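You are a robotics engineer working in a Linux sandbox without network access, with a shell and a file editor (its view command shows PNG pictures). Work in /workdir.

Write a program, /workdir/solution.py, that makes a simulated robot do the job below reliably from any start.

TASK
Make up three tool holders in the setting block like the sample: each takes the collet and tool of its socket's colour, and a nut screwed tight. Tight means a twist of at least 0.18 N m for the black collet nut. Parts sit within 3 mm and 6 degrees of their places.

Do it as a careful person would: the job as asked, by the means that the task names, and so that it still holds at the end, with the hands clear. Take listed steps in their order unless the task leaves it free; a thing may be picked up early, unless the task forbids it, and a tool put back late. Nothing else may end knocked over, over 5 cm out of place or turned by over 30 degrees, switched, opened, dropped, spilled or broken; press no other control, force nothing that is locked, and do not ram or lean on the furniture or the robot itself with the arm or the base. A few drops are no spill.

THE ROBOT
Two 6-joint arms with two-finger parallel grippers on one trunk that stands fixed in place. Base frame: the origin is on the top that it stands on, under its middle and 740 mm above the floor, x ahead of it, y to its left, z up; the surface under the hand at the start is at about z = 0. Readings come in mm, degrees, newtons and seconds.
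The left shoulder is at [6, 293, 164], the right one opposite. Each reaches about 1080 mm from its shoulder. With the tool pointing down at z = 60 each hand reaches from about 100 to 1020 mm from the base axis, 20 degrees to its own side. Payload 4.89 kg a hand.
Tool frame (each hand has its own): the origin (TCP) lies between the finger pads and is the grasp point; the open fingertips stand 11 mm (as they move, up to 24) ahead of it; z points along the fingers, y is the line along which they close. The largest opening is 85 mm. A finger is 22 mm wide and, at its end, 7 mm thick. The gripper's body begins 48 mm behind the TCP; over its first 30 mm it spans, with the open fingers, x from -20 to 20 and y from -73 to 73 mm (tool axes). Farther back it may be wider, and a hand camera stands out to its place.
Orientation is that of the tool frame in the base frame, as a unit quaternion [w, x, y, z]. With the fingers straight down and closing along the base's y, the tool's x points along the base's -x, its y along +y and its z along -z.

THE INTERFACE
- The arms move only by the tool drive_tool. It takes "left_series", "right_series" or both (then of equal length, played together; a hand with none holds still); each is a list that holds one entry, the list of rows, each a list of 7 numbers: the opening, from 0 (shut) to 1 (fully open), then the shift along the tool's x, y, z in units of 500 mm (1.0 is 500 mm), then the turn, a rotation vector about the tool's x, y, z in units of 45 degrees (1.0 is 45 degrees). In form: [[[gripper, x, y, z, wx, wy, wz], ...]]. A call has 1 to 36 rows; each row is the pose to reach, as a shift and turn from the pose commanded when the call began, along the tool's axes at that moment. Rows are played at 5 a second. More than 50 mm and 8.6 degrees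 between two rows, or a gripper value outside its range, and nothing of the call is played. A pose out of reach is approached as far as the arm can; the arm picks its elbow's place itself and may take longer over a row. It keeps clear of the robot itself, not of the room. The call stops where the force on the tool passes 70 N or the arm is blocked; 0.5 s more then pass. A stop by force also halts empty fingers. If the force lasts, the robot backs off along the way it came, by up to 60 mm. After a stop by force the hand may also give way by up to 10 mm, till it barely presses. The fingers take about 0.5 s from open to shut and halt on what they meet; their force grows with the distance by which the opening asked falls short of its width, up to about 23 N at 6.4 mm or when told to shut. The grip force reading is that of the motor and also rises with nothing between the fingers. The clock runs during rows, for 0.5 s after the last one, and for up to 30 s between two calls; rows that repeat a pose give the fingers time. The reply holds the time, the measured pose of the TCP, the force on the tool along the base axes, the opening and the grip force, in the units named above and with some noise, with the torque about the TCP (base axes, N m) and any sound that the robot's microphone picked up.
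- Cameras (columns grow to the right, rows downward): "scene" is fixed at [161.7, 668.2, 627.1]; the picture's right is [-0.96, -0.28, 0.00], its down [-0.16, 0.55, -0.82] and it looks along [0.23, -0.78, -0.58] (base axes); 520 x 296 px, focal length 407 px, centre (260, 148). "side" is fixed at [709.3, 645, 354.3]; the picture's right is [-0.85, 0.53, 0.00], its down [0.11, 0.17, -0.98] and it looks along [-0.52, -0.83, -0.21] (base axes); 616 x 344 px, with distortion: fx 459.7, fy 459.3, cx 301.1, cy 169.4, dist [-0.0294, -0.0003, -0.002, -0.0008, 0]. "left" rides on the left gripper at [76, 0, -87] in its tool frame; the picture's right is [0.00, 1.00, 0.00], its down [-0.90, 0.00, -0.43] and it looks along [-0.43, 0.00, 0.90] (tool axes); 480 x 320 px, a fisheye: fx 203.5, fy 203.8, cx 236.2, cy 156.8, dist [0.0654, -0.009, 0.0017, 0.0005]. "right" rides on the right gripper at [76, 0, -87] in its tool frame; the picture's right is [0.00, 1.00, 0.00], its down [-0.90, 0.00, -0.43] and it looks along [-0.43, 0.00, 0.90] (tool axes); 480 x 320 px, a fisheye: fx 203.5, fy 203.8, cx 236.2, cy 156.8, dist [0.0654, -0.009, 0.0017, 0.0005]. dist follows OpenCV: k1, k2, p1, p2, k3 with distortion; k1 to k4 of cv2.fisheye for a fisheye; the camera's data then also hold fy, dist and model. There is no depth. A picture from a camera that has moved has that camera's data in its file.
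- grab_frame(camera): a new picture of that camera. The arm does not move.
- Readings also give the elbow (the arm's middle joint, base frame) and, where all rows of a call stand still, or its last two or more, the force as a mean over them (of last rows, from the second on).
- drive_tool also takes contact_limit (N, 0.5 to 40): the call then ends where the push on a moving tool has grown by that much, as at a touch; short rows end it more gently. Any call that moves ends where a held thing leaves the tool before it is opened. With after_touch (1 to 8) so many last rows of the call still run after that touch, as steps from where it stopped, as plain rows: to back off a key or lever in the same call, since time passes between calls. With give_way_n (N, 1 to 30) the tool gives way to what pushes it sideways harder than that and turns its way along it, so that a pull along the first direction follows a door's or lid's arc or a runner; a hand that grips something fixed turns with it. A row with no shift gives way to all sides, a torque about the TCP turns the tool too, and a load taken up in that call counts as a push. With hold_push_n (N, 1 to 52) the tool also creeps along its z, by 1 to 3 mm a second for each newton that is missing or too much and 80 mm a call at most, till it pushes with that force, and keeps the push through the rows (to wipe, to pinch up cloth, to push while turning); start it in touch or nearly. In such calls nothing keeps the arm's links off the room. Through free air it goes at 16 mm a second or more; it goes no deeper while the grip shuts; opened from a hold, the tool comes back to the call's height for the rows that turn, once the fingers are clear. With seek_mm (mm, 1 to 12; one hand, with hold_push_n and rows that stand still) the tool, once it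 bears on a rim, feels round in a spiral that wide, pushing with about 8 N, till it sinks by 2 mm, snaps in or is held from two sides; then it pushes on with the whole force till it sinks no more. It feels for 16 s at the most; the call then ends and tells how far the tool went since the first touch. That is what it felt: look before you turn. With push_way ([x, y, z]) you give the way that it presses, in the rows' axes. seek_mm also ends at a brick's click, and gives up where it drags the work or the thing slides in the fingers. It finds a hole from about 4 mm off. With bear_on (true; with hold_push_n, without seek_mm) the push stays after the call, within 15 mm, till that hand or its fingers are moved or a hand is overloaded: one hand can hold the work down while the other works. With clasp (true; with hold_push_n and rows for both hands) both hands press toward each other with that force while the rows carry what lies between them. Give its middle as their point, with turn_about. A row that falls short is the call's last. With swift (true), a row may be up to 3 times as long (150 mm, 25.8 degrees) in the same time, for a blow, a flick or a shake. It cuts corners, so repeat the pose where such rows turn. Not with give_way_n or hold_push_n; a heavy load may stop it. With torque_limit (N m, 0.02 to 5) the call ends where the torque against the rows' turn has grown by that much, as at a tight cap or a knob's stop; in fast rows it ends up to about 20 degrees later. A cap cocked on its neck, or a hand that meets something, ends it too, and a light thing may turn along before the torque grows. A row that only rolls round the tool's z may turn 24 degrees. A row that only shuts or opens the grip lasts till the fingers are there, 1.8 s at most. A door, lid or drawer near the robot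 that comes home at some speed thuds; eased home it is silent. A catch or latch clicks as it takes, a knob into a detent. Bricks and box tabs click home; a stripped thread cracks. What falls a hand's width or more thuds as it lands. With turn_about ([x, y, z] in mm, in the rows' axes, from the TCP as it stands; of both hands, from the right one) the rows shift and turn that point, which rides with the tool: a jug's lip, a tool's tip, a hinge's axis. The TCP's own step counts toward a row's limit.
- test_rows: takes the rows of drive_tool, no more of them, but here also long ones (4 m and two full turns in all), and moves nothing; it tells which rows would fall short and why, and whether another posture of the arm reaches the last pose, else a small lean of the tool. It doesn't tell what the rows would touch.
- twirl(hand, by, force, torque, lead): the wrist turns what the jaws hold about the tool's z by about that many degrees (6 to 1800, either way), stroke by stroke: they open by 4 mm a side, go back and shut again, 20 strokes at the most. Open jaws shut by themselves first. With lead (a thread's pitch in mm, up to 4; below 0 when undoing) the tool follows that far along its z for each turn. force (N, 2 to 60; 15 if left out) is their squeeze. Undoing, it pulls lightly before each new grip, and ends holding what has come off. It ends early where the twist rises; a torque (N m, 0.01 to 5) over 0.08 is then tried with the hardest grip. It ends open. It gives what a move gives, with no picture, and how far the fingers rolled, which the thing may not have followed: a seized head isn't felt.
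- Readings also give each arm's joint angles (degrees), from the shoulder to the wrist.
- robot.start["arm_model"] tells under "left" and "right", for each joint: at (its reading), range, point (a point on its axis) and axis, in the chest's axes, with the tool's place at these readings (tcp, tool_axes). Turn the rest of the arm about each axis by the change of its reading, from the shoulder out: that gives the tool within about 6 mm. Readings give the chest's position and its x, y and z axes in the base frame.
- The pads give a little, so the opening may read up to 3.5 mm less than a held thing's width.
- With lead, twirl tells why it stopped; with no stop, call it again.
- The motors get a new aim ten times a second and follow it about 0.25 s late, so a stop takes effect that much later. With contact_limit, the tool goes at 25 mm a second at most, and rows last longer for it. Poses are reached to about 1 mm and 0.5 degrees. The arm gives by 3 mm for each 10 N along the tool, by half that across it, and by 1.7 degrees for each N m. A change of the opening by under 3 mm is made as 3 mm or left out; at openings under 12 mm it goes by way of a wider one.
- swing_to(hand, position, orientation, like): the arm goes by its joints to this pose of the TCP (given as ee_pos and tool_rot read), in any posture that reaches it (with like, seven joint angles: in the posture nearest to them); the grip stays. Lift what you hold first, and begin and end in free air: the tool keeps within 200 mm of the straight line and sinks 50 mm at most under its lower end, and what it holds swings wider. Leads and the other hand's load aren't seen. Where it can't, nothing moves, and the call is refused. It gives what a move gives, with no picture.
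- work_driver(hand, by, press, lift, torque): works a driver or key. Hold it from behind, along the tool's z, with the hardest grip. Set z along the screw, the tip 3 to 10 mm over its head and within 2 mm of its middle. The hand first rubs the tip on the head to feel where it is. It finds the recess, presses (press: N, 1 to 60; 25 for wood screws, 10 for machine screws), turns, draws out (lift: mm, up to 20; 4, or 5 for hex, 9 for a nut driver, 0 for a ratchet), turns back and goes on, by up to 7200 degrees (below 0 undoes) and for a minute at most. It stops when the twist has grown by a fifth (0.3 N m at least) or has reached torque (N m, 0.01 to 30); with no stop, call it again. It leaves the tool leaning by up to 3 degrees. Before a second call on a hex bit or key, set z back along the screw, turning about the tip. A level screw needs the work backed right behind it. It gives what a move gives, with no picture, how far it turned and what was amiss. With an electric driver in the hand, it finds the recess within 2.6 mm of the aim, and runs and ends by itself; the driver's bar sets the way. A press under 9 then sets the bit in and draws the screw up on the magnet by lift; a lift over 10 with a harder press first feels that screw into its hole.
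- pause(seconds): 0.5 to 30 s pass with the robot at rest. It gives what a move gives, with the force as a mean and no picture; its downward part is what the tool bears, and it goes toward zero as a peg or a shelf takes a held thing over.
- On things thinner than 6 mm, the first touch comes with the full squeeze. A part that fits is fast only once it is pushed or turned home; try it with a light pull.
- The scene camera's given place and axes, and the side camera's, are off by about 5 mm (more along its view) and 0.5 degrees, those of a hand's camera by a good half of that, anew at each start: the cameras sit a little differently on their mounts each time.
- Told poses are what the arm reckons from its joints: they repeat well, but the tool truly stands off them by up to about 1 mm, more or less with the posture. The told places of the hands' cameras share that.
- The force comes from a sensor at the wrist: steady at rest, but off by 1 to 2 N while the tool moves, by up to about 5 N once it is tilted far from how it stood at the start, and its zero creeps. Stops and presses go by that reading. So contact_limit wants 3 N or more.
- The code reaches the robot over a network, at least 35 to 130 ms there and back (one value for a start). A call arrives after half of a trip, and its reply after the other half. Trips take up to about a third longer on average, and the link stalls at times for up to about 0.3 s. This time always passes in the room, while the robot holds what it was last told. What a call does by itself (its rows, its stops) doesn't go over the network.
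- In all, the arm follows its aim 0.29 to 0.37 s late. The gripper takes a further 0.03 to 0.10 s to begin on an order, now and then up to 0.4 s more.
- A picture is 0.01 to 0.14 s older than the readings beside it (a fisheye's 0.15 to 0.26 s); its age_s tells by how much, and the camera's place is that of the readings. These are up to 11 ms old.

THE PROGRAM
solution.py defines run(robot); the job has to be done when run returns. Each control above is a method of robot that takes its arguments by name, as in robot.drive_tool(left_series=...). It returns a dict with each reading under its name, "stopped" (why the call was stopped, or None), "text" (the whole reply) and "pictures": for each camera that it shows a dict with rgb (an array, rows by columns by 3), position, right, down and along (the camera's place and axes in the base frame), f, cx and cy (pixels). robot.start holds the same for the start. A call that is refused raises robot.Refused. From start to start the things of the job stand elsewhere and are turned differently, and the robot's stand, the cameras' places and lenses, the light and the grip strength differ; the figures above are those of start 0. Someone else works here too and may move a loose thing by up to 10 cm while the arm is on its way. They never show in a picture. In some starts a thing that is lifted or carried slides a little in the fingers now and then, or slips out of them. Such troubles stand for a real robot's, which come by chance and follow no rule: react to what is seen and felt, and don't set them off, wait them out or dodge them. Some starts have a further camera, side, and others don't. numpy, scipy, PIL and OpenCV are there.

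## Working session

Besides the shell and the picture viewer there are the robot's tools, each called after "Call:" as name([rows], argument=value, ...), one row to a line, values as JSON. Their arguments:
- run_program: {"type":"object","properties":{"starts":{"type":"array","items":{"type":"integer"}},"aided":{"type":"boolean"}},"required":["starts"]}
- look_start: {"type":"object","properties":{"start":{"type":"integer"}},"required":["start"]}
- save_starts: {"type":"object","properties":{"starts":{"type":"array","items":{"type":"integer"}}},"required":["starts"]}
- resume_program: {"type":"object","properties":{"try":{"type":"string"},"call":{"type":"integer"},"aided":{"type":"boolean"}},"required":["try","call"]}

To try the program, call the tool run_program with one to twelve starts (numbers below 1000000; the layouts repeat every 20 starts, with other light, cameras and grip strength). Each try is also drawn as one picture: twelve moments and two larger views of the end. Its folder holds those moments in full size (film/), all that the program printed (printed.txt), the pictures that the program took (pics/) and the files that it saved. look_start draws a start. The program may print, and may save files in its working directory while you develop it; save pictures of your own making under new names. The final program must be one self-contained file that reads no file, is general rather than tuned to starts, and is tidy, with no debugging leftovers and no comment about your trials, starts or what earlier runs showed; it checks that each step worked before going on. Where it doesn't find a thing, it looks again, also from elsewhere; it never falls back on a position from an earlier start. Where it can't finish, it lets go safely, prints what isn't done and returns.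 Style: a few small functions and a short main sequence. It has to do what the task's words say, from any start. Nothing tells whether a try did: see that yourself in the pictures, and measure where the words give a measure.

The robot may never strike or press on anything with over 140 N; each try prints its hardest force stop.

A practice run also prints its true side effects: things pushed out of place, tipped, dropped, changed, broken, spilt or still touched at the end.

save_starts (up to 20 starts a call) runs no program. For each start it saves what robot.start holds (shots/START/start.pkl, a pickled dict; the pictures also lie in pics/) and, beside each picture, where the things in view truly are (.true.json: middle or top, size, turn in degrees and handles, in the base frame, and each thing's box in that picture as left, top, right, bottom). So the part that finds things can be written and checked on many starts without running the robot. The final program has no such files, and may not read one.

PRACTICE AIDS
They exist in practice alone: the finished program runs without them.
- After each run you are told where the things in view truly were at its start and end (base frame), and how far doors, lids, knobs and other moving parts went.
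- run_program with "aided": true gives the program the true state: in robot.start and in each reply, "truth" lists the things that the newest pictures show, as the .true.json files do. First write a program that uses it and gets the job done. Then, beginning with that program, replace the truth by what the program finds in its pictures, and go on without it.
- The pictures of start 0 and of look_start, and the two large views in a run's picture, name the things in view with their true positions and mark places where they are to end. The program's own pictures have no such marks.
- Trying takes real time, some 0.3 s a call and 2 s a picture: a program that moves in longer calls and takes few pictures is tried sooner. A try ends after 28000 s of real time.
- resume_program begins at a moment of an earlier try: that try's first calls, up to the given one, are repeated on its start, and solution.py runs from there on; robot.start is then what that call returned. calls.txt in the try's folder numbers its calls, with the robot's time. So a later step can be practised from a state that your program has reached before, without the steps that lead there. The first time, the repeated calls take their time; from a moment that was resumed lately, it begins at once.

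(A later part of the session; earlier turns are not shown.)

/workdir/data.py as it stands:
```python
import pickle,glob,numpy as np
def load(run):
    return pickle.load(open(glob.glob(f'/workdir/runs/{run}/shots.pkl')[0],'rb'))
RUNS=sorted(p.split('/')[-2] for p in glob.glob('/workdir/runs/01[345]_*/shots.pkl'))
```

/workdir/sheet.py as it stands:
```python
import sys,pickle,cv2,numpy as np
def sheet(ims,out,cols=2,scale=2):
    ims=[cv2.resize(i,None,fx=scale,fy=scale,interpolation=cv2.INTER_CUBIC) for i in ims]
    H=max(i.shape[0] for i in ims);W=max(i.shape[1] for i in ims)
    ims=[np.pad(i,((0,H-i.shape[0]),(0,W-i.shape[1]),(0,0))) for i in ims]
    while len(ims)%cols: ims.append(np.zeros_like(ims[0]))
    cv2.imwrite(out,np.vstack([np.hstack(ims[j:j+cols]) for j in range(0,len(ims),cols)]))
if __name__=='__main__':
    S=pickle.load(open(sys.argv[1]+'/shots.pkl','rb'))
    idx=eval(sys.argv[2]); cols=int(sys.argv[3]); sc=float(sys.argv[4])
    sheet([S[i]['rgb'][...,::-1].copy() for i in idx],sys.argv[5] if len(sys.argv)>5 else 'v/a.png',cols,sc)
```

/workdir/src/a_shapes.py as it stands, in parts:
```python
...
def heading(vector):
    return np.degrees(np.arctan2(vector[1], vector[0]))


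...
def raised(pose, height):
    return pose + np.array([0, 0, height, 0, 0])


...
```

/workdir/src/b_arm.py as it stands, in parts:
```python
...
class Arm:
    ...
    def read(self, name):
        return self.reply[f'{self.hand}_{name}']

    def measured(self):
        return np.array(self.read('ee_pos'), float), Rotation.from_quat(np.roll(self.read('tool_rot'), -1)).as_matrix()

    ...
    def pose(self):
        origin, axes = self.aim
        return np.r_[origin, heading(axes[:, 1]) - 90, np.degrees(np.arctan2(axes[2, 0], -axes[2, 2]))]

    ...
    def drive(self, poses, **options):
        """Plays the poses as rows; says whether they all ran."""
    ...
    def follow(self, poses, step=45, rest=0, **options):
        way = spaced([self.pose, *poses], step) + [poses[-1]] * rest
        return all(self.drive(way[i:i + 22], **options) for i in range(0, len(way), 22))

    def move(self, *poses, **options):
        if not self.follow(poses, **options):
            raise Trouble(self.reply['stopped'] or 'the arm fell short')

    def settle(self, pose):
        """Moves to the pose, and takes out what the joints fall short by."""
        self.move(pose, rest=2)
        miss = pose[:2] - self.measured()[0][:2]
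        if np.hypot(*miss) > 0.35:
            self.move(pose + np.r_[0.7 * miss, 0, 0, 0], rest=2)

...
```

```bash
cd /workdir; ls runs | tail -8; ls runs/016_start200 runs/016_start203; cat runs/016_start200/log.txt | cut -c1-260; cat dev.py show.py
```

```text
015_start132
015_start133
015_start134
015_start135
015_start137
015_start138
016_start200
016_start203
runs/016_start200:
calls.txt
film
film.png
log.txt
pics
printed.txt
shots.pkl
solution.py

runs/016_start203:
calls.txt
film
film.png
log.txt
pics
printed.txt
shots.pkl
solution.py
FIX 9 [ 0.5  1.   0.3  0.2  0.1 -0.2] [ -39.6 -825.6  825.8  466.9] ['socket/red [ 300.7 -108.1    0. ] lean 0 hd -90', 'socket/blue [ 300.9 -180.1    0. ] lean 0 hd -90', 'socket/yellow [ 301.  -252.1    0. ] lean 0 hd -90', 'tab [300.6 -63.1   0. ] lean 0 hd
STOCK #8 9 views, real 34 gone [] missing []
     new holder [ 159.4 -119.5    0.9] lean 0 hd 120 0.71
     new holder [213.3 117.5   0.3] lean 0 hd 56 0.74
     new nut [ 412.7 -465.1   -0.7] lean 0 hd 0 0.71
     new nut [430.6  -7.7  -0.5] lean 0 hd 0 0.7
     new holder [394.   45.2   6.5] lean 67 hd -25 0.41
     new nut [ 474.2 -315.8   -0.7] lean 0 hd 0 0.67
     new tap/yellow [ 270.  -424.1    2.7] lean 0 hd 0 1.41
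     new drill/red [ 255.3 -472.     1.8] lean 0 hd 0 0.61
     new collet/yellow [ 2.585e+02 -3.358e+02 -3.000e-01] lean 0 hd 0 0.57
     new collet/blue [ 409.2 -137.3   -1.1] lean 0 hd 0 0.5
     new collet/red [ 200.  -238.4    0.4] lean 0 hd 0 0.44
     new reamer/blue [ 240.5 -520.6    1.8] lean 0 hd 0 0.61
PICK holder [ 159.4 -119.5    0.9] lean 0 hd 120 [ 159.4 -119.5   75.2  285.     0. ] open 46 t 101.2 real 25
   refit #9 holder [ 159.2 -119.9    0. ] lean 0 hd 36 match 0.86 shift 1.0
   refit #10 holder [ 159.3 -120.     0. ] lean 0 hd 36 match 0.8 shift 0.14
   insert #11 [ 3.013e+02 -2.522e+02  1.466e+02 -2.060e+01  2.000e-01] slide 0
   STOP stopped in row 22 (right hand): the force on the tool changed by as much as was asked; the commanded pose now lies on the row's line, as far along as the tool got at [ 3.013e+02 -2.523e+02  8.800e+01 -2.070e+01  2.000e-01] aim [ 3.010e+02 -2.521e+02  8
   seated #12 True dz 0.18 match 0.54
PICK holder [213.3 117.5   0.3] lean 0 hd 56 [213.3 117.5  74.6  30.    0. ] open 46 t 131.7 real 3
   refit #13 holder [213.6 117.6   0. ] lean 0 hd 56 match 0.85 shift 0.44
   refit #14 holder [213.5 117.8   0. ] lean 0 hd 55 match 0.78 shift 0.23
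   insert #15 [ 3.008e+02 -1.802e+02  1.468e+02  6.530e+01 -1.000e-01] slide 0
   seated #16 True dz -1.14 match 0.34
PICK holder [394.   45.2   6.5] lean 67 hd -25 [449.   19.4  46.6 -25.1  22.4] open 46 t 159.1 real 4
   refit #17 holder [393.4  44.3   6.1] lean 67 hd -22 match 0.46 shift 2.65
   refit #18 holder [393.9  44.6   4.1] lean 66 hd -23 match 0.46 shift 2.06
Trying again: there is no clear way
   STOP stopped in row 17 (right hand): the force on the tool changed by as much as was asked; the commanded pose now lies on the row's line, as far along as the tool got at [ 449.4   34.7   76.2 -270.   -45.3] aim [450.   33.8  70.9  90.  -45.1] F [-0.1 -3.  
STOCK #21 3 views, real 4 gone [] missing []
     new holder [ 4.496e+02  5.340e+01 -4.000e-01] lean 0 hd 105 0.7
PICK holder [ 4.496e+02  5.340e+01 -4.000e-01] lean 0 hd 105 [449.6  53.4  73.9 270.    0. ] open 46 t 198.9 real 5
   refit #22 holder [449.8  53.7   0. ] lean 0 hd 103 match 0.86 shift 0.47
   refit #23 holder [449.9  53.6   0. ] lean 0 hd 104 match 0.77 shift 0.17
   insert #24 [ 3.007e+02 -1.083e+02  1.461e+02 -1.040e+02 -3.000e-01] slide 0
   STOP stopped in row 22 (right hand): the force on the tool changed by as much as was asked; the commanded pose now lies on the row's line, as far along as the tool got at [ 301.5 -108.1   87.7 -104.    -0.5] aim [ 3.007e+02 -1.083e+02  8.310e+01 -1.040e+02 
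   STOP stopped in row 4 (right hand): the force on the tool changed by as much as was asked; the commanded pose now lies on the row's line, as far along as the tool got at [ 300.5 -108.1   87.4 -100.    -0.6] aim [ 3.008e+02 -1.079e+02  8.310e+01 -1.000e+02 -
   STOP stopped in row 4 (right hand): the force on the tool changed by as much as was asked; the commanded pose now lies on the row's line, as far along as the tool got at [ 3.003e+02 -1.082e+02  8.640e+01 -1.077e+02  1.000e-01] aim [ 3.002e+02 -1.079e+02  8.
   STOP stopped in row 3 (right hand): the force on the tool changed by as much as was asked; the commanded pose now lies on the row's line, as far along as the tool got at [ 300.4 -108.6   88.   -96.5   -0.8] aim [ 3.009e+02 -1.079e+02  8.310e+01 -9.600e+01 -
   STOP stopped in row 4 (right hand): the force on the tool changed by as much as was asked; the commanded pose now lies on the row's line, as far along as the tool got at [ 3.003e+02 -1.080e+02  8.790e+01 -1.119e+02 -3.000e-01] aim [ 3.007e+02 -1.086e+02  8.
   STOP stopped in row 4 (right hand): the force on the tool changed by as much as was asked; the commanded pose now lies on the row's line, as far along as the tool got at [ 3.008e+02 -1.087e+02  8.920e+01 -9.230e+01 -3.000e-01] aim [ 3.004e+02 -1.082e+02  8.
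   STOP stopped in row 4 (right hand): the force on the tool changed by as much as was asked; the commanded pose now lies on the row's line, as far along as the tool got at [ 3.010e+02 -1.081e+02  8.920e+01 -1.159e+02 -3.000e-01] aim [ 3.005e+02 -1.080e+02  8.
   STOP stopped in row 4 (right hand): the force on the tool changed by as much as was asked; the commanded pose now lies on the row's line, as far along as the tool got at [ 300.3 -107.8   89.1  -87.2   -0.5] aim [ 3.005e+02 -1.083e+02  8.310e+01 -8.700e+01 -
   STOP stopped in row 4 (right hand): the force on the tool changed by as much as was asked; the commanded pose now lies on the row's line, as far along as the tool got at [ 300.5 -108.6   88.9 -120.8   -0.4] aim [ 3.009e+02 -1.077e+02  8.310e+01 -1.210e+02 -
   seated #25 True dz 0.93 match 0.37
PICK collet/yellow [ 2.585e+02 -3.358e+02 -3.000e-01] lean 0 hd 0 [ 262.3 -333.6   44.3  210.   -15. ] open 40 t 267.5 real 3
   refit #26 collet/yellow [ 258.6 -336.     0. ] lean 0 hd 0 match 0.57 shift 0.36
   refit #27 collet/yellow [ 258.5 -336.1    0. ] lean 0 hd 0 match 0.57 shift 0.13
   insert #28 [ 304.4 -248.8  148.1 -135.   -14.9] slide 0
   seated #29 True dz -0.89 match 0.52
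PICK collet/blue [ 409.2 -137.3   -1.1] lean 0 hd 0 [ 409.2 -137.3   41.5  225.     0. ] open 40 t 290.5 real 3
   refit #30 collet/blue [ 409.5 -136.8    0. ] lean 0 hd 0 match 0.53 shift 1.28
   refit #31 collet/blue [ 409.4 -137.2    0. ] lean 0 hd 0 match 0.52 shift 0.36
   insert #32 [ 301.2 -179.8  147.3 -135.    -0. ] slide 1
   seated #33 True dz 0.98 match 0.46
PICK collet/red [ 200.  -238.4    0.4] lean 0 hd 0 [ 202.3 -234.5   45.   240.   -15. ] open 40 t 315.0 real 2
   refit #34 collet/red [ 200.2 -238.7    0. ] lean 0 hd 0 match 0.44 shift 0.5
   refit #35 collet/red [ 200.1 -238.8    0. ] lean 0 hd 0 match 0.43 shift 0.16
   insert #36 [ 302.1 -103.2  148.6 -105.   -14.8] slide 0
   seated #37 True dz 0.75 match 0.39
PICK tap/yellow [ 270.  -424.1    2.7] lean 0 hd 0 [ 271.7 -423.7   67.2  195.   -15. ] open 26 t 340.0 real 3
   refit #38 tap/yellow [ 270.7 -423.7    4. ] lean 0 hd 0 match 1.3 shift 1.52
   refit #39 tap/yellow [ 270.3 -423.7    4. ] lean 0 hd 0 match 1.21 shift 0.41
   insert #40 [ 302.  -250.5  189.8 -120.   -14.9] slide 0
   seated #41 True dz 0.75 match 0.68
PICK nut [ 474.2 -315.8   -0.7] lean 0 hd 0 [ 474.2 -315.8   29.2  225.     0. ] open 56 t 366.0 real 2
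   refit #42 nut [ 475.1 -315.2    0. ] lean 0 hd 0 match 0.72 shift 1.24
   refit #43 nut [ 475.2 -315.3    0. ] lean 0 hd 0 match 0.58 shift 0.15
   insert #44 [ 3.014e+02 -2.514e+02  1.938e+02 -1.200e+02  3.000e-01] slide 0
   seated #45 True dz -2.35 match 0.37
   TWIRL None || clock: 469.0 | right_ee_pos: [300.1, -251.8, 105.3] | right_tool_rot: [0.0, 0.941, 0.34, 0.002] | right_wrist_force: [0.6, -0.2, -0.2] | right_mean force: [0.35, -0.35, -0.16] | right_moment: [0.03, 0.09, 0.0] | right_grip_width: 56.4 | right_
PICK reamer/blue [ 240.5 -520.6    1.8] lean 0 hd 0 [ 242.  -521.5   66.3  150.   -15. ] open 28 t 474.0 real 2
   refit #47 reamer/blue [ 241.5 -519.9    4. ] lean 0 hd 0 match 0.28 shift 2.53
   refit #48 reamer/blue [ 240.9 -519.8    4. ] lean 0 hd 0 match 0.58 shift 0.56
   insert #49 [ 301.4 -179.2  190.5 -120.   -15.4] slide 0
   seated #50 True dz 1.88 match 0.38
PICK nut [430.6  -7.7  -0.5] lean 0 hd 0 [430.6  -7.7  29.3 240.    0. ] open 56 t 499.9 real 2
   refit #51 nut [435.1  -5.2   0. ] lean 0 hd 0 match 0.81 shift 5.24
PICK nut [435.1  -5.2   0. ] lean 0 hd 0 [435.1  -5.2  29.8 240.    0. ] open 56 t 502.2 real 1
   refit #52 nut [435.1  -5.5   0. ] lean 0 hd 0 match 0.83 shift 0.33
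   refit #53 nut [435.3  -5.4   0. ] lean 0 hd 0 match 0.68 shift 0.21
   insert #54 [ 300.9 -180.1  194.4 -135.     0. ] slide 2
   STOP stopped in row 7 (right hand): the force on the tool changed by as much as was asked; the commanded pose now lies on the row's line, as far along as the tool got at [ 3.008e+02 -1.799e+02  1.086e+02 -1.350e+02  1.000e-01] aim [ 300.8 -179.6  108.4 -135
   seated #55 True dz -0.66 match 0.54
   TWIRL None || clock: 603.3 | right_ee_pos: [300.5, -180.2, 103.7] | right_tool_rot: [0.0, 0.91, 0.415, 0.002] | right_wrist_force: [0.1, -0.9, 0.1] | right_mean force: [0.13, -0.97, -0.15] | right_moment: [0.12, 0.02, -0.01] | right_grip_width: 54.7 | right
PICK drill/red [ 255.3 -472.     1.8] lean 0 hd 0 [ 257.  -472.4   66.2  165.   -15. ] open 30 t 608.3 real 2
   refit #57 drill/red [ 256.  -472.2    4. ] lean 0 hd 0 match 0.64 shift 2.34
   refit #58 drill/red [ 256.2 -472.2    4. ] lean 0 hd 0 match 0.62 shift 0.15
   insert #59 [ 301.  -107.8  190.  -120.   -15.1] slide 0
   seated #60 True dz -0.05 match 0.24
PICK nut [ 412.7 -465.1   -0.7] lean 0 hd 0 [ 412.7 -465.1   29.2  180.     0. ] open 56 t 635.5 real 2
   refit #61 nut [ 413.1 -465.3    0. ] lean 0 hd 0 match 0.79 shift 0.82
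   refit #62 nut [ 413.2 -465.5    0. ] lean 0 hd 0 match 0.65 shift 0.16
   insert #63 [ 300.2 -109.1  193.4 -120.    -0. ] slide 1
   seated #64 True dz 0.34 match 0.43
   TWIRL None || clock: 739.2 | right_ee_pos: [300.1, -107.9, 104.7] | right_tool_rot: [0.003, 0.867, 0.498, 0.002] | right_wrist_force: [0.3, -1.1, -0.5] | right_mean force: [0.47, -0.9, -0.6] | right_moment: [0.14, 0.04, -0.02] | right_grip_width: 54.7 | rig
All three tool holders are made up and tight.
import sys,pickle,time,glob
exec(''.join(open(f'/workdir/src/{n}.py').read() for n in ('a_shapes','b_arm','c_sight')))
import os
if os.path.exists('/workdir/src/d_find.py'): exec(open('/workdir/src/d_find.py').read())
from data import load,RUNS
from sheet import sheet
exec('KIND='+open('/workdir/t_plan.py').read().split('KIND=')[1].split('def layout')[0])
PARK=np.array([-105.0, 870, 350, 110, 0]); BODY=np.vstack([MAST,*arm_balls('left',PARK)[:2]])
def pose5(pic):
    o,A=pic['pose']; return np.r_[o,heading(A[:,1])-90,np.degrees(np.arctan2(A[2,0],-A[2,2]))]
def view(pic,mount=np.zeros(6)):
    p=pose5(pic)
    return View(pic,np.vstack([placed(hand_balls(pic['width']),p),*arm_balls('right',p)[:2],BODY]),mount)
def true_things(pics):
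    out=[]
    for pic in pics:
        for t in filter(None,map(from_truth,pic['truth'])):
            if not any(o.kind==t.kind and o.colour==t.colour and np.linalg.norm(o.middle-t.middle)<10 for o in out): out.append(t)
    return out
def true_block(S):
    s=[t for t in true_things(S[:9]) if t.kind=='sample'][0].foot-[270,0,0]
    return [Thing('socket',s+[0,72*(i-1),0],turn('z',90),c) for i,c in enumerate(COLOURS)]+[Thing('tab',s+[0,117*i,0],turn('z',90)) for i in(-1,1)]
def overlay(v,things,scale=3,crop=None,mask=False,half=45):
    im=v.picture['rgb'][...,::-1].copy()
    if mask: im[v.open==0]=im[v.open==0]//2+np.uint8([60,0,60])
    im=cv2.resize(im,None,fx=scale,fy=scale,interpolation=cv2.INTER_CUBIC)
    for t in things:
        for p in SHAPES[t.kind]:
            P=t.foot+p.corners@t.axes.T
            if ((P-v.position)@v.axes[:,2]).min()>0: cv2.polylines(im,[cv2.convexHull((((v.project(P)+.5)*scale-.5)*16).astype(np.int32))],True,(255,0,255),1,cv2.LINE_AA,4)
    if crop is not None:
        c=((v.project(crop)+.5)*scale).astype(int); h=int(half*scale); c=np.clip(c,0,np.array(im.shape[1::-1])); im=np.pad(im,((h,h),(h,h),(0,0)))[c[1]:c[1]+2*h,c[0]:c[0]+2*h]
    return im
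def surveyed(ri):
    mount,th,bench=pickle.load(open(f'/tmp/sv{ri}.pkl','rb')); room=Room(); room.bench=bench; room.things=[Thing(*t) for t in th]
    return mount,room
def gainpic(p,thing,paint,size=200):
    g=p.gain(paint)/max(p.weight.max(),1e-6)
    im=np.dstack([np.clip(-g,0,1),np.zeros_like(g),np.clip(g,0,1)])*255+np.clip(1-abs(g),0,1)[...,None]*[0,60,0]
    im=cv2.resize(im.astype(np.uint8),(size,size),interpolation=cv2.INTER_LINEAR); k=size/g.shape[0]
    for piece,o in p.outlines(thing,SHAPES[thing.kind]): cv2.polylines(im,[cv2.convexHull((((o+.5)*k-.5)*16).astype(np.int32))],True,(255,255,255),1,cv2.LINE_AA,4)
    return im
def rgbpic(v,p,thing,size=200,lines=False):
    grid=(np.indices((size,size))[::-1].transpose(1,2,0)+.5)*(2*p.centre+1)/size-.5-p.centre
    px=v.project(v.position+p.axes[:,2]+grid/p.focal@p.axes[:,:2].T).astype(np.float32)
    im=cv2.remap(v.picture['rgb'][...,::-1].copy(),px,None,cv2.INTER_CUBIC); k=size/(2*p.centre+1)
    im=(255*(im/255.)**0.7).astype(np.uint8)
    if lines:
        for piece,o in p.outlines(thing,SHAPES[thing.kind]): cv2.polylines(im,[cv2.convexHull((((o+.5)*k-.5)*16).astype(np.int32))],True,(255,0,255),1,cv2.LINE_AA,4)
    return im
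exec(open('dev.py').read())
def show(run,idx,scale=1.3,cols=3,half=None,out='v/a.png',kinds=None,mask=False):
    S=load(run); ims=[]
    for i in idx:
        p=S[i]; v=view(p,p['mount']); T=[Thing(*t) for t in S[min(i+1,len(S)-1)]['room'] if t[0] in (kinds or GRASPS)]
        if p['held']: T.append(Thing(*p['held']).carried(*p['pose']))
        print(i,p['tag'],pose5(p).round(1),'w',p['width'],[(t['name'][-6:],t['centre'],t['yaw'],t['tilt']) for t in p['truth'] or [] if np.linalg.norm(t['centre']-p['pose'][0])<130 and (t['tilt'] or np.linalg.norm(t['centre']-p['pose'][0])<60)])
        im=overlay(v,T,scale,p['pose'][0]+p['pose'][1][:,2]*40 if half else None,mask,half); cv2.putText(im,str(i),(5,20),0,.7,(0,255,255),2); ims.append(im)
    sheet(ims,out,cols,1)
if __name__=='__main__': eval('show(%s)'%sys.argv[1])
```

```bash
cd /workdir; cat runs/016_start203/log.txt | cut -c1-230; grep -n -i twirl runs/016_start200/calls.txt | head; cat runs/016_start200/printed.txt | tail -20 | cut -c1-300
```

```text
FIX 10 [ 1.7 -1.3 -2.7 -0.3  0.  -0.4] [ -41.3 -773.1  825.2  515.8] ['socket/red [300.4 -57.    0. ] lean 0 hd -90', 'socket/blue [ 300.4 -129.     0. ] lean 0 hd -90', 'socket/yellow [ 300.4 -201.     0. ] lean 0 hd -90', 'tab [
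STOCK #9 10 views, real 42 gone [] missing []
     new holder [ 4.109e+02 -1.453e+02  1.000e-01] lean 0 hd 57 0.69
     new holder [526.8   9.8  -0.8] lean 0 hd 146 0.65
     new holder [442.4 190.4   0.8] lean 0 hd 130 0.77
     new nut [447.1 -29.8  -0.6] lean 0 hd 0 0.62
     new nut [502.2  84.9  -0.9] lean 0 hd 0 0.61
     new tap/yellow [ 290.9 -375.6    2.5] lean 0 hd 0 1.34
     new nut [ 486.3 -229.    -1.2] lean 0 hd 0 0.63
     new drill/red [ 303.  -424.6    1.7] lean 0 hd 0 0.66
     new collet/yellow [ 3.919e+02 -3.054e+02 -2.000e-01] lean 0 hd 0 0.58
     new collet/blue [ 3.981e+02 -2.279e+02 -3.000e-01] lean 0 hd 0 0.48
     new collet/red [ 2.549e+02 -2.210e+02  2.000e-01] lean 0 hd 0 0.38
     new reamer/blue [ 315.4 -472.9    3.4] lean 0 hd 0 0.49
PICK holder [ 4.109e+02 -1.453e+02  1.000e-01] lean 0 hd 57 [ 410.9 -145.3   74.3  270.     0. ] open 46 t 103.2 real 25
   refit #10 holder [ 411.1 -144.9    0. ] lean 0 hd 59 match 0.8 shift 0.49
   refit #11 holder [ 411.2 -144.9    0. ] lean 0 hd 59 match 0.73 shift 0.11
   insert #12 [ 300.3 -200.8  146.1  -58.7    0. ] slide 0
   STOP stopped in row 22 (right hand): the force on the tool changed by as much as was asked; the commanded pose now lies on the row's line, as far along as the tool got at [ 3.005e+02 -2.004e+02  8.720e+01 -5.880e+01  1.000e-01]
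   STOP stopped in row 4 (right hand): the force on the tool changed by as much as was asked; the commanded pose now lies on the row's line, as far along as the tool got at [ 3.000e+02 -2.006e+02  8.730e+01 -5.440e+01  2.000e-01] 
   STOP stopped in row 4 (right hand): the force on the tool changed by as much as was asked; the commanded pose now lies on the row's line, as far along as the tool got at [ 3.001e+02 -2.002e+02  8.840e+01 -6.270e+01 -3.000e-01] 
   STOP stopped in row 4 (right hand): the force on the tool changed by as much as was asked; the commanded pose now lies on the row's line, as far along as the tool got at [ 3.001e+02 -2.008e+02  8.820e+01 -5.090e+01 -2.000e-01] 
   STOP stopped in row 4 (right hand): the force on the tool changed by as much as was asked; the commanded pose now lies on the row's line, as far along as the tool got at [ 3.009e+02 -2.007e+02  8.920e+01 -6.650e+01 -1.000e-01] 
   STOP stopped in row 4 (right hand): the force on the tool changed by as much as was asked; the commanded pose now lies on the row's line, as far along as the tool got at [ 299.3 -200.5   88.2  -46.9    0.3] aim [ 300.2 -200.5  
   STOP stopped in row 4 (right hand): the force on the tool changed by as much as was asked; the commanded pose now lies on the row's line, as far along as the tool got at [ 3.000e+02 -2.008e+02  8.900e+01 -7.040e+01 -1.000e-01] 
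   STOP stopped in row 4 (right hand): the force on the tool changed by as much as was asked; the commanded pose now lies on the row's line, as far along as the tool got at [ 3.001e+02 -2.010e+02  8.910e+01 -4.160e+01  2.000e-01] 
   STOP stopped in row 4 (right hand): the force on the tool changed by as much as was asked; the commanded pose now lies on the row's line, as far along as the tool got at [ 3.008e+02 -2.009e+02  8.900e+01 -7.580e+01  2.000e-01] 
   seated #13 NOT dz 5.13 match 0.37
   seated #16 NOT dz 5.49 match 0.34
Trying again: the holder is not seated
STOCK #18 2 views, real 1 gone [] missing []
     new holder [ 659.1 -351.1    2.8] lean 0 hd 140 0.46
PICK holder [526.8   9.8  -0.8] lean 0 hd 146 [526.8   9.8  73.5 270.    0. ] open 46 t 205.6 real 4
   refit #19 holder [526.6   9.9   0. ] lean 0 hd 144 match 0.79 shift 0.83
   refit #20 holder [527.1  10.1   0. ] lean 0 hd 144 match 0.69 shift 0.5
   insert #21 [ 3.004e+02 -2.010e+02  1.455e+02  3.620e+01 -2.000e-01] slide 6
   STOP stopped in row 5 (right hand): the force on the tool changed by as much as was asked; the commanded pose now lies on the row's line, as far along as the tool got at [ 3.004e+02 -2.009e+02  1.397e+02  3.620e+01 -1.000e-01] 
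   STOP stopped in row 4 (right hand): the force on the tool changed by as much as was asked; the commanded pose now lies on the row's line, as far along as the tool got at [ 3.011e+02 -2.003e+02  1.394e+02  4.000e+01 -3.000e-01] 
   STOP stopped in row 4 (right hand): the force on the tool changed by as much as was asked; the commanded pose now lies on the row's line, as far along as the tool got at [ 2.999e+02 -2.009e+02  1.408e+02  3.230e+01  1.000e-01] 
   STOP stopped in row 5 (right hand): the force on the tool changed by as much as was asked; the commanded pose now lies on the row's line, as far along as the tool got at [ 301.3 -201.   137.8   44.    -0.4] aim [ 3.008e+02 -2.0
   STOP stopped in row 6 (right hand): the force on the tool changed by as much as was asked; the commanded pose now lies on the row's line, as far along as the tool got at [ 3.007e+02 -2.009e+02  1.334e+02  2.840e+01 -3.000e-01] 
   STOP stopped in row 4 (right hand): the force on the tool changed by as much as was asked; the commanded pose now lies on the row's line, as far along as the tool got at [ 300.3 -200.7  133.2   48.2   -0. ] aim [ 3.004e+02 -2.0
   STOP stopped in row 4 (right hand): the force on the tool changed by as much as was asked; the commanded pose now lies on the row's line, as far along as the tool got at [ 3.007e+02 -2.010e+02  1.337e+02  2.400e+01 -2.000e-01] 
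   STOP stopped in row 4 (right hand): the force on the tool changed by as much as was asked; the commanded pose now lies on the row's line, as far along as the tool got at [ 3.007e+02 -2.004e+02  1.331e+02  5.300e+01  2.000e-01] 
   STOP stopped in row 4 (right hand): the force on the tool changed by as much as was asked; the commanded pose now lies on the row's line, as far along as the tool got at [ 3.010e+02 -2.015e+02  1.333e+02  1.930e+01 -1.000e-01] 
   seated #22 True dz -1.93 match 0.61
PICK holder [442.4 190.4   0.8] lean 0 hd 130 [442.4 190.4  75.   45.    0. ] open 46 t 276.8 real 4
   refit #23 holder [442.4 190.8   0. ] lean 0 hd 132 match 0.82 shift 0.9
   refit #24 holder [442.5 190.9   0. ] lean 0 hd 129 match 0.76 shift 0.11
   insert #25 [ 3.005e+02 -1.290e+02  1.479e+02  6.400e+00 -1.000e-01] slide 1
   STOP stopped in row 22 (right hand): the force on the tool changed by as much as was asked; the commanded pose now lies on the row's line, as far along as the tool got at [ 3.010e+02 -1.289e+02  8.840e+01  6.700e+00 -2.000e-01]
   STOP stopped in row 3 (right hand): the force on the tool changed by as much as was asked; the commanded pose now lies on the row's line, as far along as the tool got at [ 3.013e+02 -1.285e+02  8.860e+01  1.010e+01 -2.000e-01] 
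   STOP stopped in row 3 (right hand): the force on the tool changed by as much as was asked; the commanded pose now lies on the row's line, as far along as the tool got at [ 3.005e+02 -1.289e+02  8.940e+01  2.800e+00  1.000e-01] 
   STOP stopped in row 4 (right hand): the force on the tool changed by as much as was asked; the commanded pose now lies on the row's line, as far along as the tool got at [ 3.013e+02 -1.290e+02  8.910e+01  1.410e+01 -3.000e-01] 
   STOP stopped in row 4 (right hand): the force on the tool changed by as much as was asked; the commanded pose now lies on the row's line, as far along as the tool got at [ 3.011e+02 -1.287e+02  8.970e+01 -1.300e+00 -2.000e-01] 
   STOP stopped in row 4 (right hand): the force on the tool changed by as much as was asked; the commanded pose now lies on the row's line, as far along as the tool got at [ 300.7 -129.1   90.5   17.9   -0.4] aim [ 3.010e+02 -1.2
   STOP stopped in row 4 (right hand): the force on the tool changed by as much as was asked; the commanded pose now lies on the row's line, as far along as the tool got at [ 3.009e+02 -1.291e+02  9.040e+01 -5.200e+00  1.000e-01] 
   STOP stopped in row 4 (right hand): the force on the tool changed by as much as was asked; the commanded pose now lies on the row's line, as far along as the tool got at [ 301.3 -128.7   90.4   23.1    0. ] aim [ 3.010e+02 -1.2
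   STOP stopped in row 4 (right hand): the force on the tool changed by as much as was asked; the commanded pose now lies on the row's line, as far along as the tool got at [ 300.6 -128.3   90.8  -10.2   -0.4] aim [ 3.013e+02 -1.2
   seated #26 NOT dz 3.54 match 0.52
   seated #29 NOT dz 5.54 match 0.34
Trying again: the holder is not seated
STOCK #31 2 views, real 1 gone ['holder [ 659.1 -351.1    2.8] lean 0 hd 140'] missing []
     new holder [ 397.4 -211.6    7.7] lean 68 hd 88 0.54
     new holder [ 676.4 -223.4    8. ] lean 68 hd -33 0.42
PICK holder [ 397.4 -211.6    7.7] lean 68 hd 88 [ 399.6 -143.1   42.5   88.2   38. ] open 46 t 384.1 real 4
   refit #32 holder [ 391.3 -215.9   10.1] lean 70 hd 75 match 0.47 shift 10.91
PICK holder [ 391.3 -215.9   10.1] lean 70 hd 75 [ 409.  -148.7   42.9   75.3   39.8] open 46 t 386.8 real 1
   refit #33 holder [ 390.8 -216.1   10.4] lean 71 hd 73 match 0.5 shift 2.24
   refit #34 holder [ 390.4 -217.1    9.4] lean 71 hd 73 match 0.48 shift 1.42
   STOP stopped in row 4 (right hand): the held thing left the tool; the commanded pose is now the measured one at [ 410.5 -150.4  101.2   73.3   40.6] aim [ 410.5 -149.9  100.8   73.3   40.8] F [-1.5  0.3 -2.7] w 0.0 t 396.6
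Trying again: stopped in row 4 (right hand): the held thing left the tool; the commanded pose is now the measured one
STOCK #37 3 views, real 4 gone ['holder [ 676.4 -223.4    8. ] lean 68 hd -33'] missing []
     new holder [ 375.3 -200.9    5.8] lean 67 hd 79 0.47
     new holder [ 740.4 -373.2    1.4] lean 0 hd 133 0.42
PICK holder [ 375.3 -200.9    5.8] lean 67 hd 79 [ 388.6 -134.1   41.5   78.8   37.3] open 46 t 422.4 real 5
   refit #38 holder [ 375.8 -200.2    4.4] lean 65 hd 79 match 0.54 shift 1.64
   refit #39 holder [ 375.1 -200.2    3.7] lean 65 hd 78 match 0.54 shift 0.99
Trying again: there is no clear way
   STOP stopped in row 17 (right hand): the force on the tool changed by as much as was asked; the commanded pose now lies on the row's line, as far along as the tool got at [ 399.7 -143.4   77.5  -89.9  -30. ] aim [ 400.  -143.8 
STOCK #41 2 views, real 2 gone [] missing []
     new holder [ 423.6 -152.5    5.3] lean 68 hd 88 0.42
PICK holder [ 423.6 -152.5    5.3] lean 68 hd 88 [426.4 -85.1  41.2  87.6  30.4] open 46 t 467.1 real 5
   refit #42 holder [ 420.2 -153.1    5.9] lean 68 hd 81 match 0.43 shift 4.37
PICK holder [ 420.2 -153.1    5.9] lean 68 hd 81 [430.1 -86.8  42.6  81.5  29.7] open 46 t 469.6 real 1
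   refit #43 holder [ 419.2 -152.5    4.4] lean 67 hd 80 match 0.42 shift 1.8
   refit #44 holder [ 418.7 -152.3    3.7] lean 66 hd 79 match 0.4 shift 0.93
   STOP stopped in row 4 (right hand): the held thing left the tool; the commanded pose is now the measured one at [430.8 -88.   98.8  79.   27.4] aim [431.1 -87.7 102.8  79.1  27.7] F [-1.1  0.9 -2.3] w 0.0 t 479.4
Trying again: stopped in row 4 (right hand): the held thing left the tool; the commanded pose is now the measured one
STOCK #47 3 views, real 3 gone ['holder [ 740.4 -373.2    1.4] lean 0 hd 133'] missing []
     new holder [ 420.9 -139.     7.4] lean 70 hd 83 0.39
     new holder [ 250.4 -159.6    6.7] lean 74 hd -88 0.69
Trying again: there is no clear grasp of the holder
STOCK #49 2 views, real 0 gone [] missing []
Trying again: there is no clear grasp of the holder
STOCK #51 2 views, real 0 gone [] missing []
Trying again: there is no clear grasp of the holder
STOCK #53 2 views, real 0 gone [] missing []
Not done: the holder could not be fitted
295:295 469.0 s twirl
350:350 603.3 s twirl
403:403 739.2 s twirl
Trying again: there is no clear way
All three tool holders are made up and tight.
 real 1032
```

```bash
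cd /workdir; sed -n 40,130p runs/016_start203/calls.txt | tr '\n' ';' | cut -c1-2500; echo; grep -n "STOP" runs/016_start203/log.txt | head -3 | cut -c150-420;  grep -n "STOP" runs/016_start203/log.txt | sed -n 19,20p | cut -c150-420; grep -n "STOP" runs/016_start200/log.txt | sed -n 3,11p | cut -c150-420
```

```text
40 57.4 s test_rows;41 57.6 s test_rows;42 57.8 s test_rows;43 57.9 s test_rows;44 60.3 s drive_tool;45 61.4 s pause;46 61.5 s grab_frame;47 61.7 s test_rows;48 65.2 s drive_tool;49 66.4 s pause;50 66.5 s grab_frame;51 66.9 s test_rows;52 70.5 s drive_tool;53 71.6 s pause;54 71.7 s grab_frame;55 101.9 s test_rows;56 103.2 s drive_tool;57 104.3 s pause;58 104.5 s grab_frame;59 105.7 s drive_tool;60 106.8 s pause;61 107.0 s grab_frame;62 110.2 s drive_tool;63 111.5 s drive_tool;64 113.1 s drive_tool;65 113.2 s test_rows;66 114.8 s drive_tool;67 115.9 s pause;68 116.1 s grab_frame;69 117.5 s drive_tool;70 122.6 s drive_tool;71 123.6 s drive_tool;72 124.9 s drive_tool;73 126.2 s drive_tool;74 127.8 s drive_tool;75 128.8 s drive_tool;76 130.3 s drive_tool;77 131.7 s drive_tool;78 133.1 s drive_tool;79 134.0 s drive_tool;80 135.5 s drive_tool;81 136.9 s drive_tool;82 138.4 s drive_tool;83 139.3 s drive_tool;84 140.9 s drive_tool;85 142.2 s drive_tool;86 143.7 s drive_tool;87 144.6 s drive_tool;88 146.3 s drive_tool;89 147.7 s drive_tool;90 149.1 s drive_tool;91 150.2 s drive_tool;92 151.9 s drive_tool;93 153.3 s drive_tool;94 154.7 s drive_tool;95 155.6 s drive_tool;96 157.6 s drive_tool;97 158.9 s drive_tool;98 160.4 s drive_tool;99 161.3 s drive_tool;100 163.4 s drive_tool;101 164.8 s drive_tool;102 166.2 s drive_tool;103 167.2 s drive_tool;104 168.5 s drive_tool;105 169.7 s drive_tool;106 170.8 s pause;107 170.9 s grab_frame;108 171.2 s test_rows;109 171.4 s test_rows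;110 171.6 s test_rows;111 171.8 s test_rows;112 172.0 s test_rows;113 177.1 s drive_tool;114 178.1 s drive_tool;115 179.2 s pause;116 179.3 s grab_frame;117 179.5 s test_rows;118 182.5 s drive_tool;119 183.6 s pause;120 183.7 s grab_frame;121 184.0 s test_rows;122 187.5 s drive_tool;123 188.6 s pause;124 188.7 s grab_frame;125 189.1 s test_rows;126 189.3 s test_rows;127 189.5 s test_rows;128 189.8 s test_rows;129 190.0 s test_rows;130 190.2 s test_rows;

ar along as the tool got at [ 3.005e+02 -2.004e+02  8.720e+01 -5.880e+01  1.000e-01] aim [ 300.3 -200.8   83.1  -58.7    0. ] F [-0.1  0.2 -3.4] w 28.0 t 122.6
r along as the tool got at [ 3.000e+02 -2.006e+02  8.730e+01 -5.440e+01  2.000e-01] aim [ 299.9 -200.5   83.1  -54.7    0. ] F [-1.1  0.5 -4. ] w 28.0 t 127.8
r along as the tool got at [ 3.001e+02 -2.002e+02  8.840e+01 -6.270e+01 -3.000e-01] aim [ 300.8 -200.5   83.1  -62.7    0. ] F [-0.5  0.4 -2.9] w 28.0 t 133.1
ar along as the tool got at [ 3.010e+02 -1.289e+02  8.840e+01  6.700e+00 -2.000e-01] aim [ 3.009e+02 -1.290e+02  8.490e+01  6.400e+00 -1.000e-01] F [ 0.8  0.  -3.7] w 27.6 t 299.9
r along as the tool got at [ 3.013e+02 -1.285e+02  8.860e+01  1.010e+01 -2.000e-01] aim [ 3.01e+02 -1.29e+02  8.49e+01  1.04e+01 -1.00e-01] F [ 0.6  0.3 -2.9] w 27.6 t 305.0
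ar along as the tool got at [ 301.5 -108.1   87.7 -104.    -0.5] aim [ 3.007e+02 -1.083e+02  8.310e+01 -1.040e+02 -3.000e-01] F [-1.3  0.2 -3.7] w 26.7 t 218.6
r along as the tool got at [ 300.5 -108.1   87.4 -100.    -0.6] aim [ 3.008e+02 -1.079e+02  8.310e+01 -1.000e+02 -3.000e-01] F [-0.3  0.2 -3.5] w 26.7 t 223.4
r along as the tool got at [ 3.003e+02 -1.082e+02  8.640e+01 -1.077e+02  1.000e-01] aim [ 3.002e+02 -1.079e+02  8.310e+01 -1.080e+02 -3.000e-01] F [ 1.  -0.2 -4.3] w 26.7 t 228.7
r along as the tool got at [ 300.4 -108.6   88.   -96.5   -0.8] aim [ 3.009e+02 -1.079e+02  8.310e+01 -9.600e+01 -3.000e-01] F [ 0.2 -0.1 -3.4] w 26.7 t 234.6
r along as the tool got at [ 3.003e+02 -1.080e+02  8.790e+01 -1.119e+02 -3.000e-01] aim [ 3.007e+02 -1.086e+02  8.310e+01 -1.120e+02 -3.000e-01] F [-0.7 -0.3 -3.8] w 26.7 t 239.6
r along as the tool got at [ 3.008e+02 -1.087e+02  8.920e+01 -9.230e+01 -3.000e-01] aim [ 3.004e+02 -1.082e+02  8.310e+01 -9.200e+01 -3.000e-01] F [-0.2 -0.9 -3.4] w 26.7 t 244.7
r along as the tool got at [ 3.010e+02 -1.081e+02  8.920e+01 -1.159e+02 -3.000e-01] aim [ 3.005e+02 -1.080e+02  8.310e+01 -1.160e+02 -3.000e-01] F [-0.3 -1.  -3.5] w 26.7 t 250.1
r along as the tool got at [ 300.3 -107.8   89.1  -87.2   -0.5] aim [ 3.005e+02 -1.083e+02  8.310e+01 -8.700e+01 -3.000e-01] F [ 0.2 -1.3 -3. ] w 26.7 t 255.5
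r along as the tool got at [ 300.5 -108.6   88.9 -120.8   -0.4] aim [ 3.009e+02 -1.077e+02  8.310e+01 -1.210e+02 -3.000e-01] F [-0.5 -0.7 -4.1] w 26.7 t 261.1
```

```bash
cd /workdir; cat > x1.py <<'EOF'

np.set_printoptions(suppress=True, linewidth=200, precision=1)
def run(robot):
    arm = Arm(robot, 'right'); arm.opening = 0
    def rep(tag):
        o = arm.measured()[0]
        print(tag, o, 'yaw %.1f' % (heading(arm.measured()[1][:, 1]) - 90), np.array(arm.read('wrist_force')), np.array(arm.read('moment')) * 100, arm.read('grip_width'), arm.reply['clock'], (arm.reply['stopped'] or '')[:150])
    nominal = np.array([300.3, -200.8, 83.1, -58.7, 0])
    def again(spin, dx=0):
        arm.aim = arm.measured()
        arm.move(raised(arm.pose, 96 - arm.pose[2]), step=5)
        p = nominal + [dx, 0, 0, spin, 0]
        arm.settle(raised(p, 13))
        arm.follow([p], step=3, contact_limit=5); rep('descend %s %s' % (spin, dx))
    def seek(mm):
        arm.drive([arm.pose] * 3, hold_push_n=8, seek_mm=mm, push_way=list(-arm.aim[1][2])); rep('  seek')
        print('     ', [l for l in arm.reply['text'].split('\n') if not l.startswith(('left', 'right', 'chest', 'clock'))], [k for k in arm.reply if not k.startswith(('left', 'right'))])
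    def wiggle(spin0, spin1):
        p = arm.pose
        rows = [np.r_[nominal[0] + 2 * np.sin(i * np.pi / 3), nominal[1], p[2], nominal[3] + spin0 + (spin1 - spin0) * i / 12, 0] for i in range(1, 13)]
        arm.drive(rows, hold_push_n=6, push_way=list(-arm.aim[1][2])); rep('  wiggle')
    rep('start')
    seek(3)
    again(0); wiggle(0, 0)
    again(6); seek(3)
    again(6); wiggle(6, 6)
    again(-6); wiggle(-6, -6)
    again(12); wiggle(12, 0)
    again(0, -1.2)
    again(0, 1.2)
EOF
cd src; cat a_shapes.py b_arm.py ../x1.py > ../solution.py
```

```text
(no output)
```

Call:
resume_program(try="016_start203", call=70)

```text
start 203: the program ran to its end; ended at 186 s after 34 calls; force stops 0; side effects: ts holder2 is still touched; picture: runs/017_start203/film.png
truly, at the start (base frame, mm): tool holder middle [442.0, 190.0, 37.0], turned 129.0 degrees; red collet middle [254.0, -222.0, 17.0], turned -53.0 degrees; red-banded drill middle [303.0, -425.0, 48.0], turned -76.0 degrees; tool holder middle [526.0, 9.0, 37.0], turned 145.0 degrees; blue collet middle [398.0, -229.0, 17.0], turned 178.0 degrees; blue-banded reamer middle [315.0, -474.0, 45.0], turned -76.0 degrees; tool holder middle [410.0, -146.0, 37.0], turned -122.0 degrees; yellow collet middle [392.0, -306.0, 17.0], turned -48.0 degrees; yellow-banded tap middle [290.0, -377.0, 42.0], turned -76.0 degrees; black collet nut middle [446.0, -31.0, 12.0], turned 167.0 degrees; black collet nut middle [486.0, -229.0, 12.0], turned 180.0 degrees; black collet nut middle [502.0, 84.0, 12.0], turned -76.0 degrees; lid middle [660.0, 370.0, 153.0], turned -90.0 degrees; finished sample chuck middle [570.0, -130.0, 82.0], turned -90.0 degrees; penetrating oil can middle [660.0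, 370.0, 81.0], turned -90.0 degrees; holder rack middle [330.0, 140.0, 20.0], turned -90.0 degrees
truly, at the end (base frame, mm): tool holder middle [442.0, 190.0, 37.0], turned 129.0 degrees; red collet middle [254.0, -222.0, 17.0], turned -53.0 degrees; red-banded drill middle [303.0, -425.0, 48.0], turned -76.0 degrees; tool holder middle [526.0, 9.0, 37.0], turned 145.0 degrees; blue collet middle [398.0, -229.0, 17.0], turned 178.0 degrees; blue-banded reamer middle [315.0, -474.0, 45.0], turned -76.0 degrees; tool holder middle [301.0, -201.0, 51.0], turned -93.0 degrees; yellow collet middle [392.0, -306.0, 17.0], turned -48.0 degrees; yellow-banded tap middle [290.0, -377.0, 42.0], turned -76.0 degrees; black collet nut middle [446.0, -31.0, 12.0], turned 167.0 degrees; black collet nut middle [486.0, -229.0, 12.0], turned 180.0 degrees; black collet nut middle [502.0, 84.0, 12.0], turned -76.0 degrees; tool stand middle [278.0, -431.0, 11.0], turned -76.0 degrees; finished sample chuck middle [570.0, -130.0, 82.0], turned -90.0 degrees; holder rack middle [330.0, 140.0, 20.0], turned -90.0 degrees
28.0 134.3 stopped in row 5 (right hand): the force on the tool changed by as much as was asked; the commanded pose now lies on the row's line, as far along as t
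  wiggle [ 299.7 -200.6   82.2] yaw -59.0 [-3.   0.7  4.3] [-16.  14.   2.] 28.0 137.4 
descend 6 0 [ 300.3 -201.    88.5] yaw -52.5 [-0.9 -0.4 -3.7] [ 5. 12.  0.] 28.0 142.9 stopped in row 4 (right hand): the force on the tool changed by as much as was asked; the commanded pose now lies on the row's line, as far along as t
  seek [ 298.6 -200.8   82.2] yaw -55.8 [ 0.8  0.5 -1.9] [-8.  9. -1.] 28.0 148.2 stopped in row 3 (right hand): it sank and bears again, or is held from two sides; the commanded pose is now the measured one
      ['the right tool went since the first touch: [-1.2, -0.2, -5.4]', 'stopped in row 3 (right hand): it sank and bears again, or is held from two sides; the commanded pose is now the measured one'] ['stopped', 'text', 'clock', 'the right tool went since the first touch', 'chest position', 'chest axes', 'stopped in row 3 (right hand)', 'pictures']
descend 6 0 [ 299.6 -200.2   87.1] yaw -52.6 [-1.4  0.2 -3.8] [-4.  2.  2.] 28.0 154.0 stopped in row 5 (right hand): the force on the tool changed by as much as was asked; the commanded pose now lies on the row's line, as far along as t
  wiggle [ 299.7 -200.9   86.7] yaw -52.8 [-5.8  1.1  3.7] [-10.  22. -11.] 28.0 157.1 
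descend -6 0 [ 301.3 -201.4   89.1] yaw -64.7 [-0.5 -0.7 -3.2] [9. 0. 0.] 28.0 162.5 stopped in row 4 (right hand): the force on the tool changed by as much as was asked; the commanded pose now lies on the row's line, as far along as t
  wiggle [ 299.7 -200.6   88. ] yaw -64.6 [-0.2 -0.4  2.3] [-2.  1.  5.] 27.6 165.7 
descend 12 0 [ 299.7 -201.    87.7] yaw -46.8 [ 0.1 -0.1 -3.5] [4. 6. 2.] 27.6 171.5 stopped in row 5 (right hand): the force on the tool changed by as much as was asked; the commanded pose now lies on the row's line, as far along as t
  wiggle [ 300.3 -201.3   83.1] yaw -58.2 [-4.6 -1.1  1.8] [-7. 22. 21.] 28.0 174.6 
descend 0 -1.2 [ 299.5 -200.4   86.8] yaw -59.2 [ 0.6  0.5 -3.1] [-13.   5.   1.] 28.0 180.3 stopped in row 5 (right hand): the force on the tool changed by as much as was asked; the commanded pose now lies on the row's line, as far along as t
descend 0 1.2 [ 301.  -201.3   88. ] yaw -58.7 [-0.1  0.  -2.2] [-3.  7.  3.] 28.0 185.8 stopped in row 5 (right hand): the force on the tool changed by as much as was asked; the commanded pose now lies on the row's line, as far along as t
```

```bash
cd /workdir; cut -c1-200 runs/017_start203/printed.txt
```

```text
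start [ 300.5 -200.4   87.2] yaw -58.8 [-0.1  0.2 -3.4] [-2.  0. -1.] 28.0 122.6 stopped in row 22 (right hand): the force on the tool changed by as much as was asked; the commanded pose now lies on t
  seek [ 298.8 -201.4   82.4] yaw -57.6 [-0.4  0.5 -2.5] [ -7. -11.   0.] 28.0 128.6 stopped in row 3 (right hand): it sank and bears again, or is held from two sides; the commanded pose is now the me
      ['the right tool went since the first touch: [-0.9, -1.2, -4.0]', 'stopped in row 3 (right hand): it sank and bears again, or is held from two sides; the commanded pose is now the measured one']
descend 0 0 [ 300.6 -201.2   87.4] yaw -58.6 [-0.6  0.4 -2.8] [-2. -1.  2.] 28.0 134.3 stopped in row 5 (right hand): the force on the tool changed by as much as was asked; the commanded pose now lies
  wiggle [ 299.7 -200.6   82.2] yaw -59.0 [-3.   0.7  4.3] [-16.  14.   2.] 28.0 137.4 
descend 6 0 [ 300.3 -201.    88.5] yaw -52.5 [-0.9 -0.4 -3.7] [ 5. 12.  0.] 28.0 142.9 stopped in row 4 (right hand): the force on the tool changed by as much as was asked; the commanded pose now lies
  seek [ 298.6 -200.8   82.2] yaw -55.8 [ 0.8  0.5 -1.9] [-8.  9. -1.] 28.0 148.2 stopped in row 3 (right hand): it sank and bears again, or is held from two sides; the commanded pose is now the measu
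      ['the right tool went since the first touch: [-1.2, -0.2, -5.4]', 'stopped in row 3 (right hand): it sank and bears again, or is held from two sides; the commanded pose is now the measured one']
descend 6 0 [ 299.6 -200.2   87.1] yaw -52.6 [-1.4  0.2 -3.8] [-4.  2.  2.] 28.0 154.0 stopped in row 5 (right hand): the force on the tool changed by as much as was asked; the commanded pose now lies
  wiggle [ 299.7 -200.9   86.7] yaw -52.8 [-5.8  1.1  3.7] [-10.  22. -11.] 28.0 157.1 
descend -6 0 [ 301.3 -201.4   89.1] yaw -64.7 [-0.5 -0.7 -3.2] [9. 0. 0.] 28.0 162.5 stopped in row 4 (right hand): the force on the tool changed by as much as was asked; the commanded pose now lies o
  wiggle [ 299.7 -200.6   88. ] yaw -64.6 [-0.2 -0.4  2.3] [-2.  1.  5.] 27.6 165.7 
descend 12 0 [ 299.7 -201.    87.7] yaw -46.8 [ 0.1 -0.1 -3.5] [4. 6. 2.] 27.6 171.5 stopped in row 5 (right hand): the force on the tool changed by as much as was asked; the commanded pose now lies o
  wiggle [ 300.3 -201.3   83.1] yaw -58.2 [-4.6 -1.1  1.8] [-7. 22. 21.] 28.0 174.6 
descend 0 -1.2 [ 299.5 -200.4   86.8] yaw -59.2 [ 0.6  0.5 -3.1] [-13.   5.   1.] 28.0 180.3 stopped in row 5 (right hand): the force on the tool changed by as much as was asked; the commanded pose no
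descend 0 1.2 [ 301.  -201.3   88. ] yaw -58.7 [-0.1  0.  -2.2] [-3.  7.  3.] 28.0 185.8 stopped in row 5 (right hand): the force on the tool changed by as much as was asked; the commanded pose now li
```

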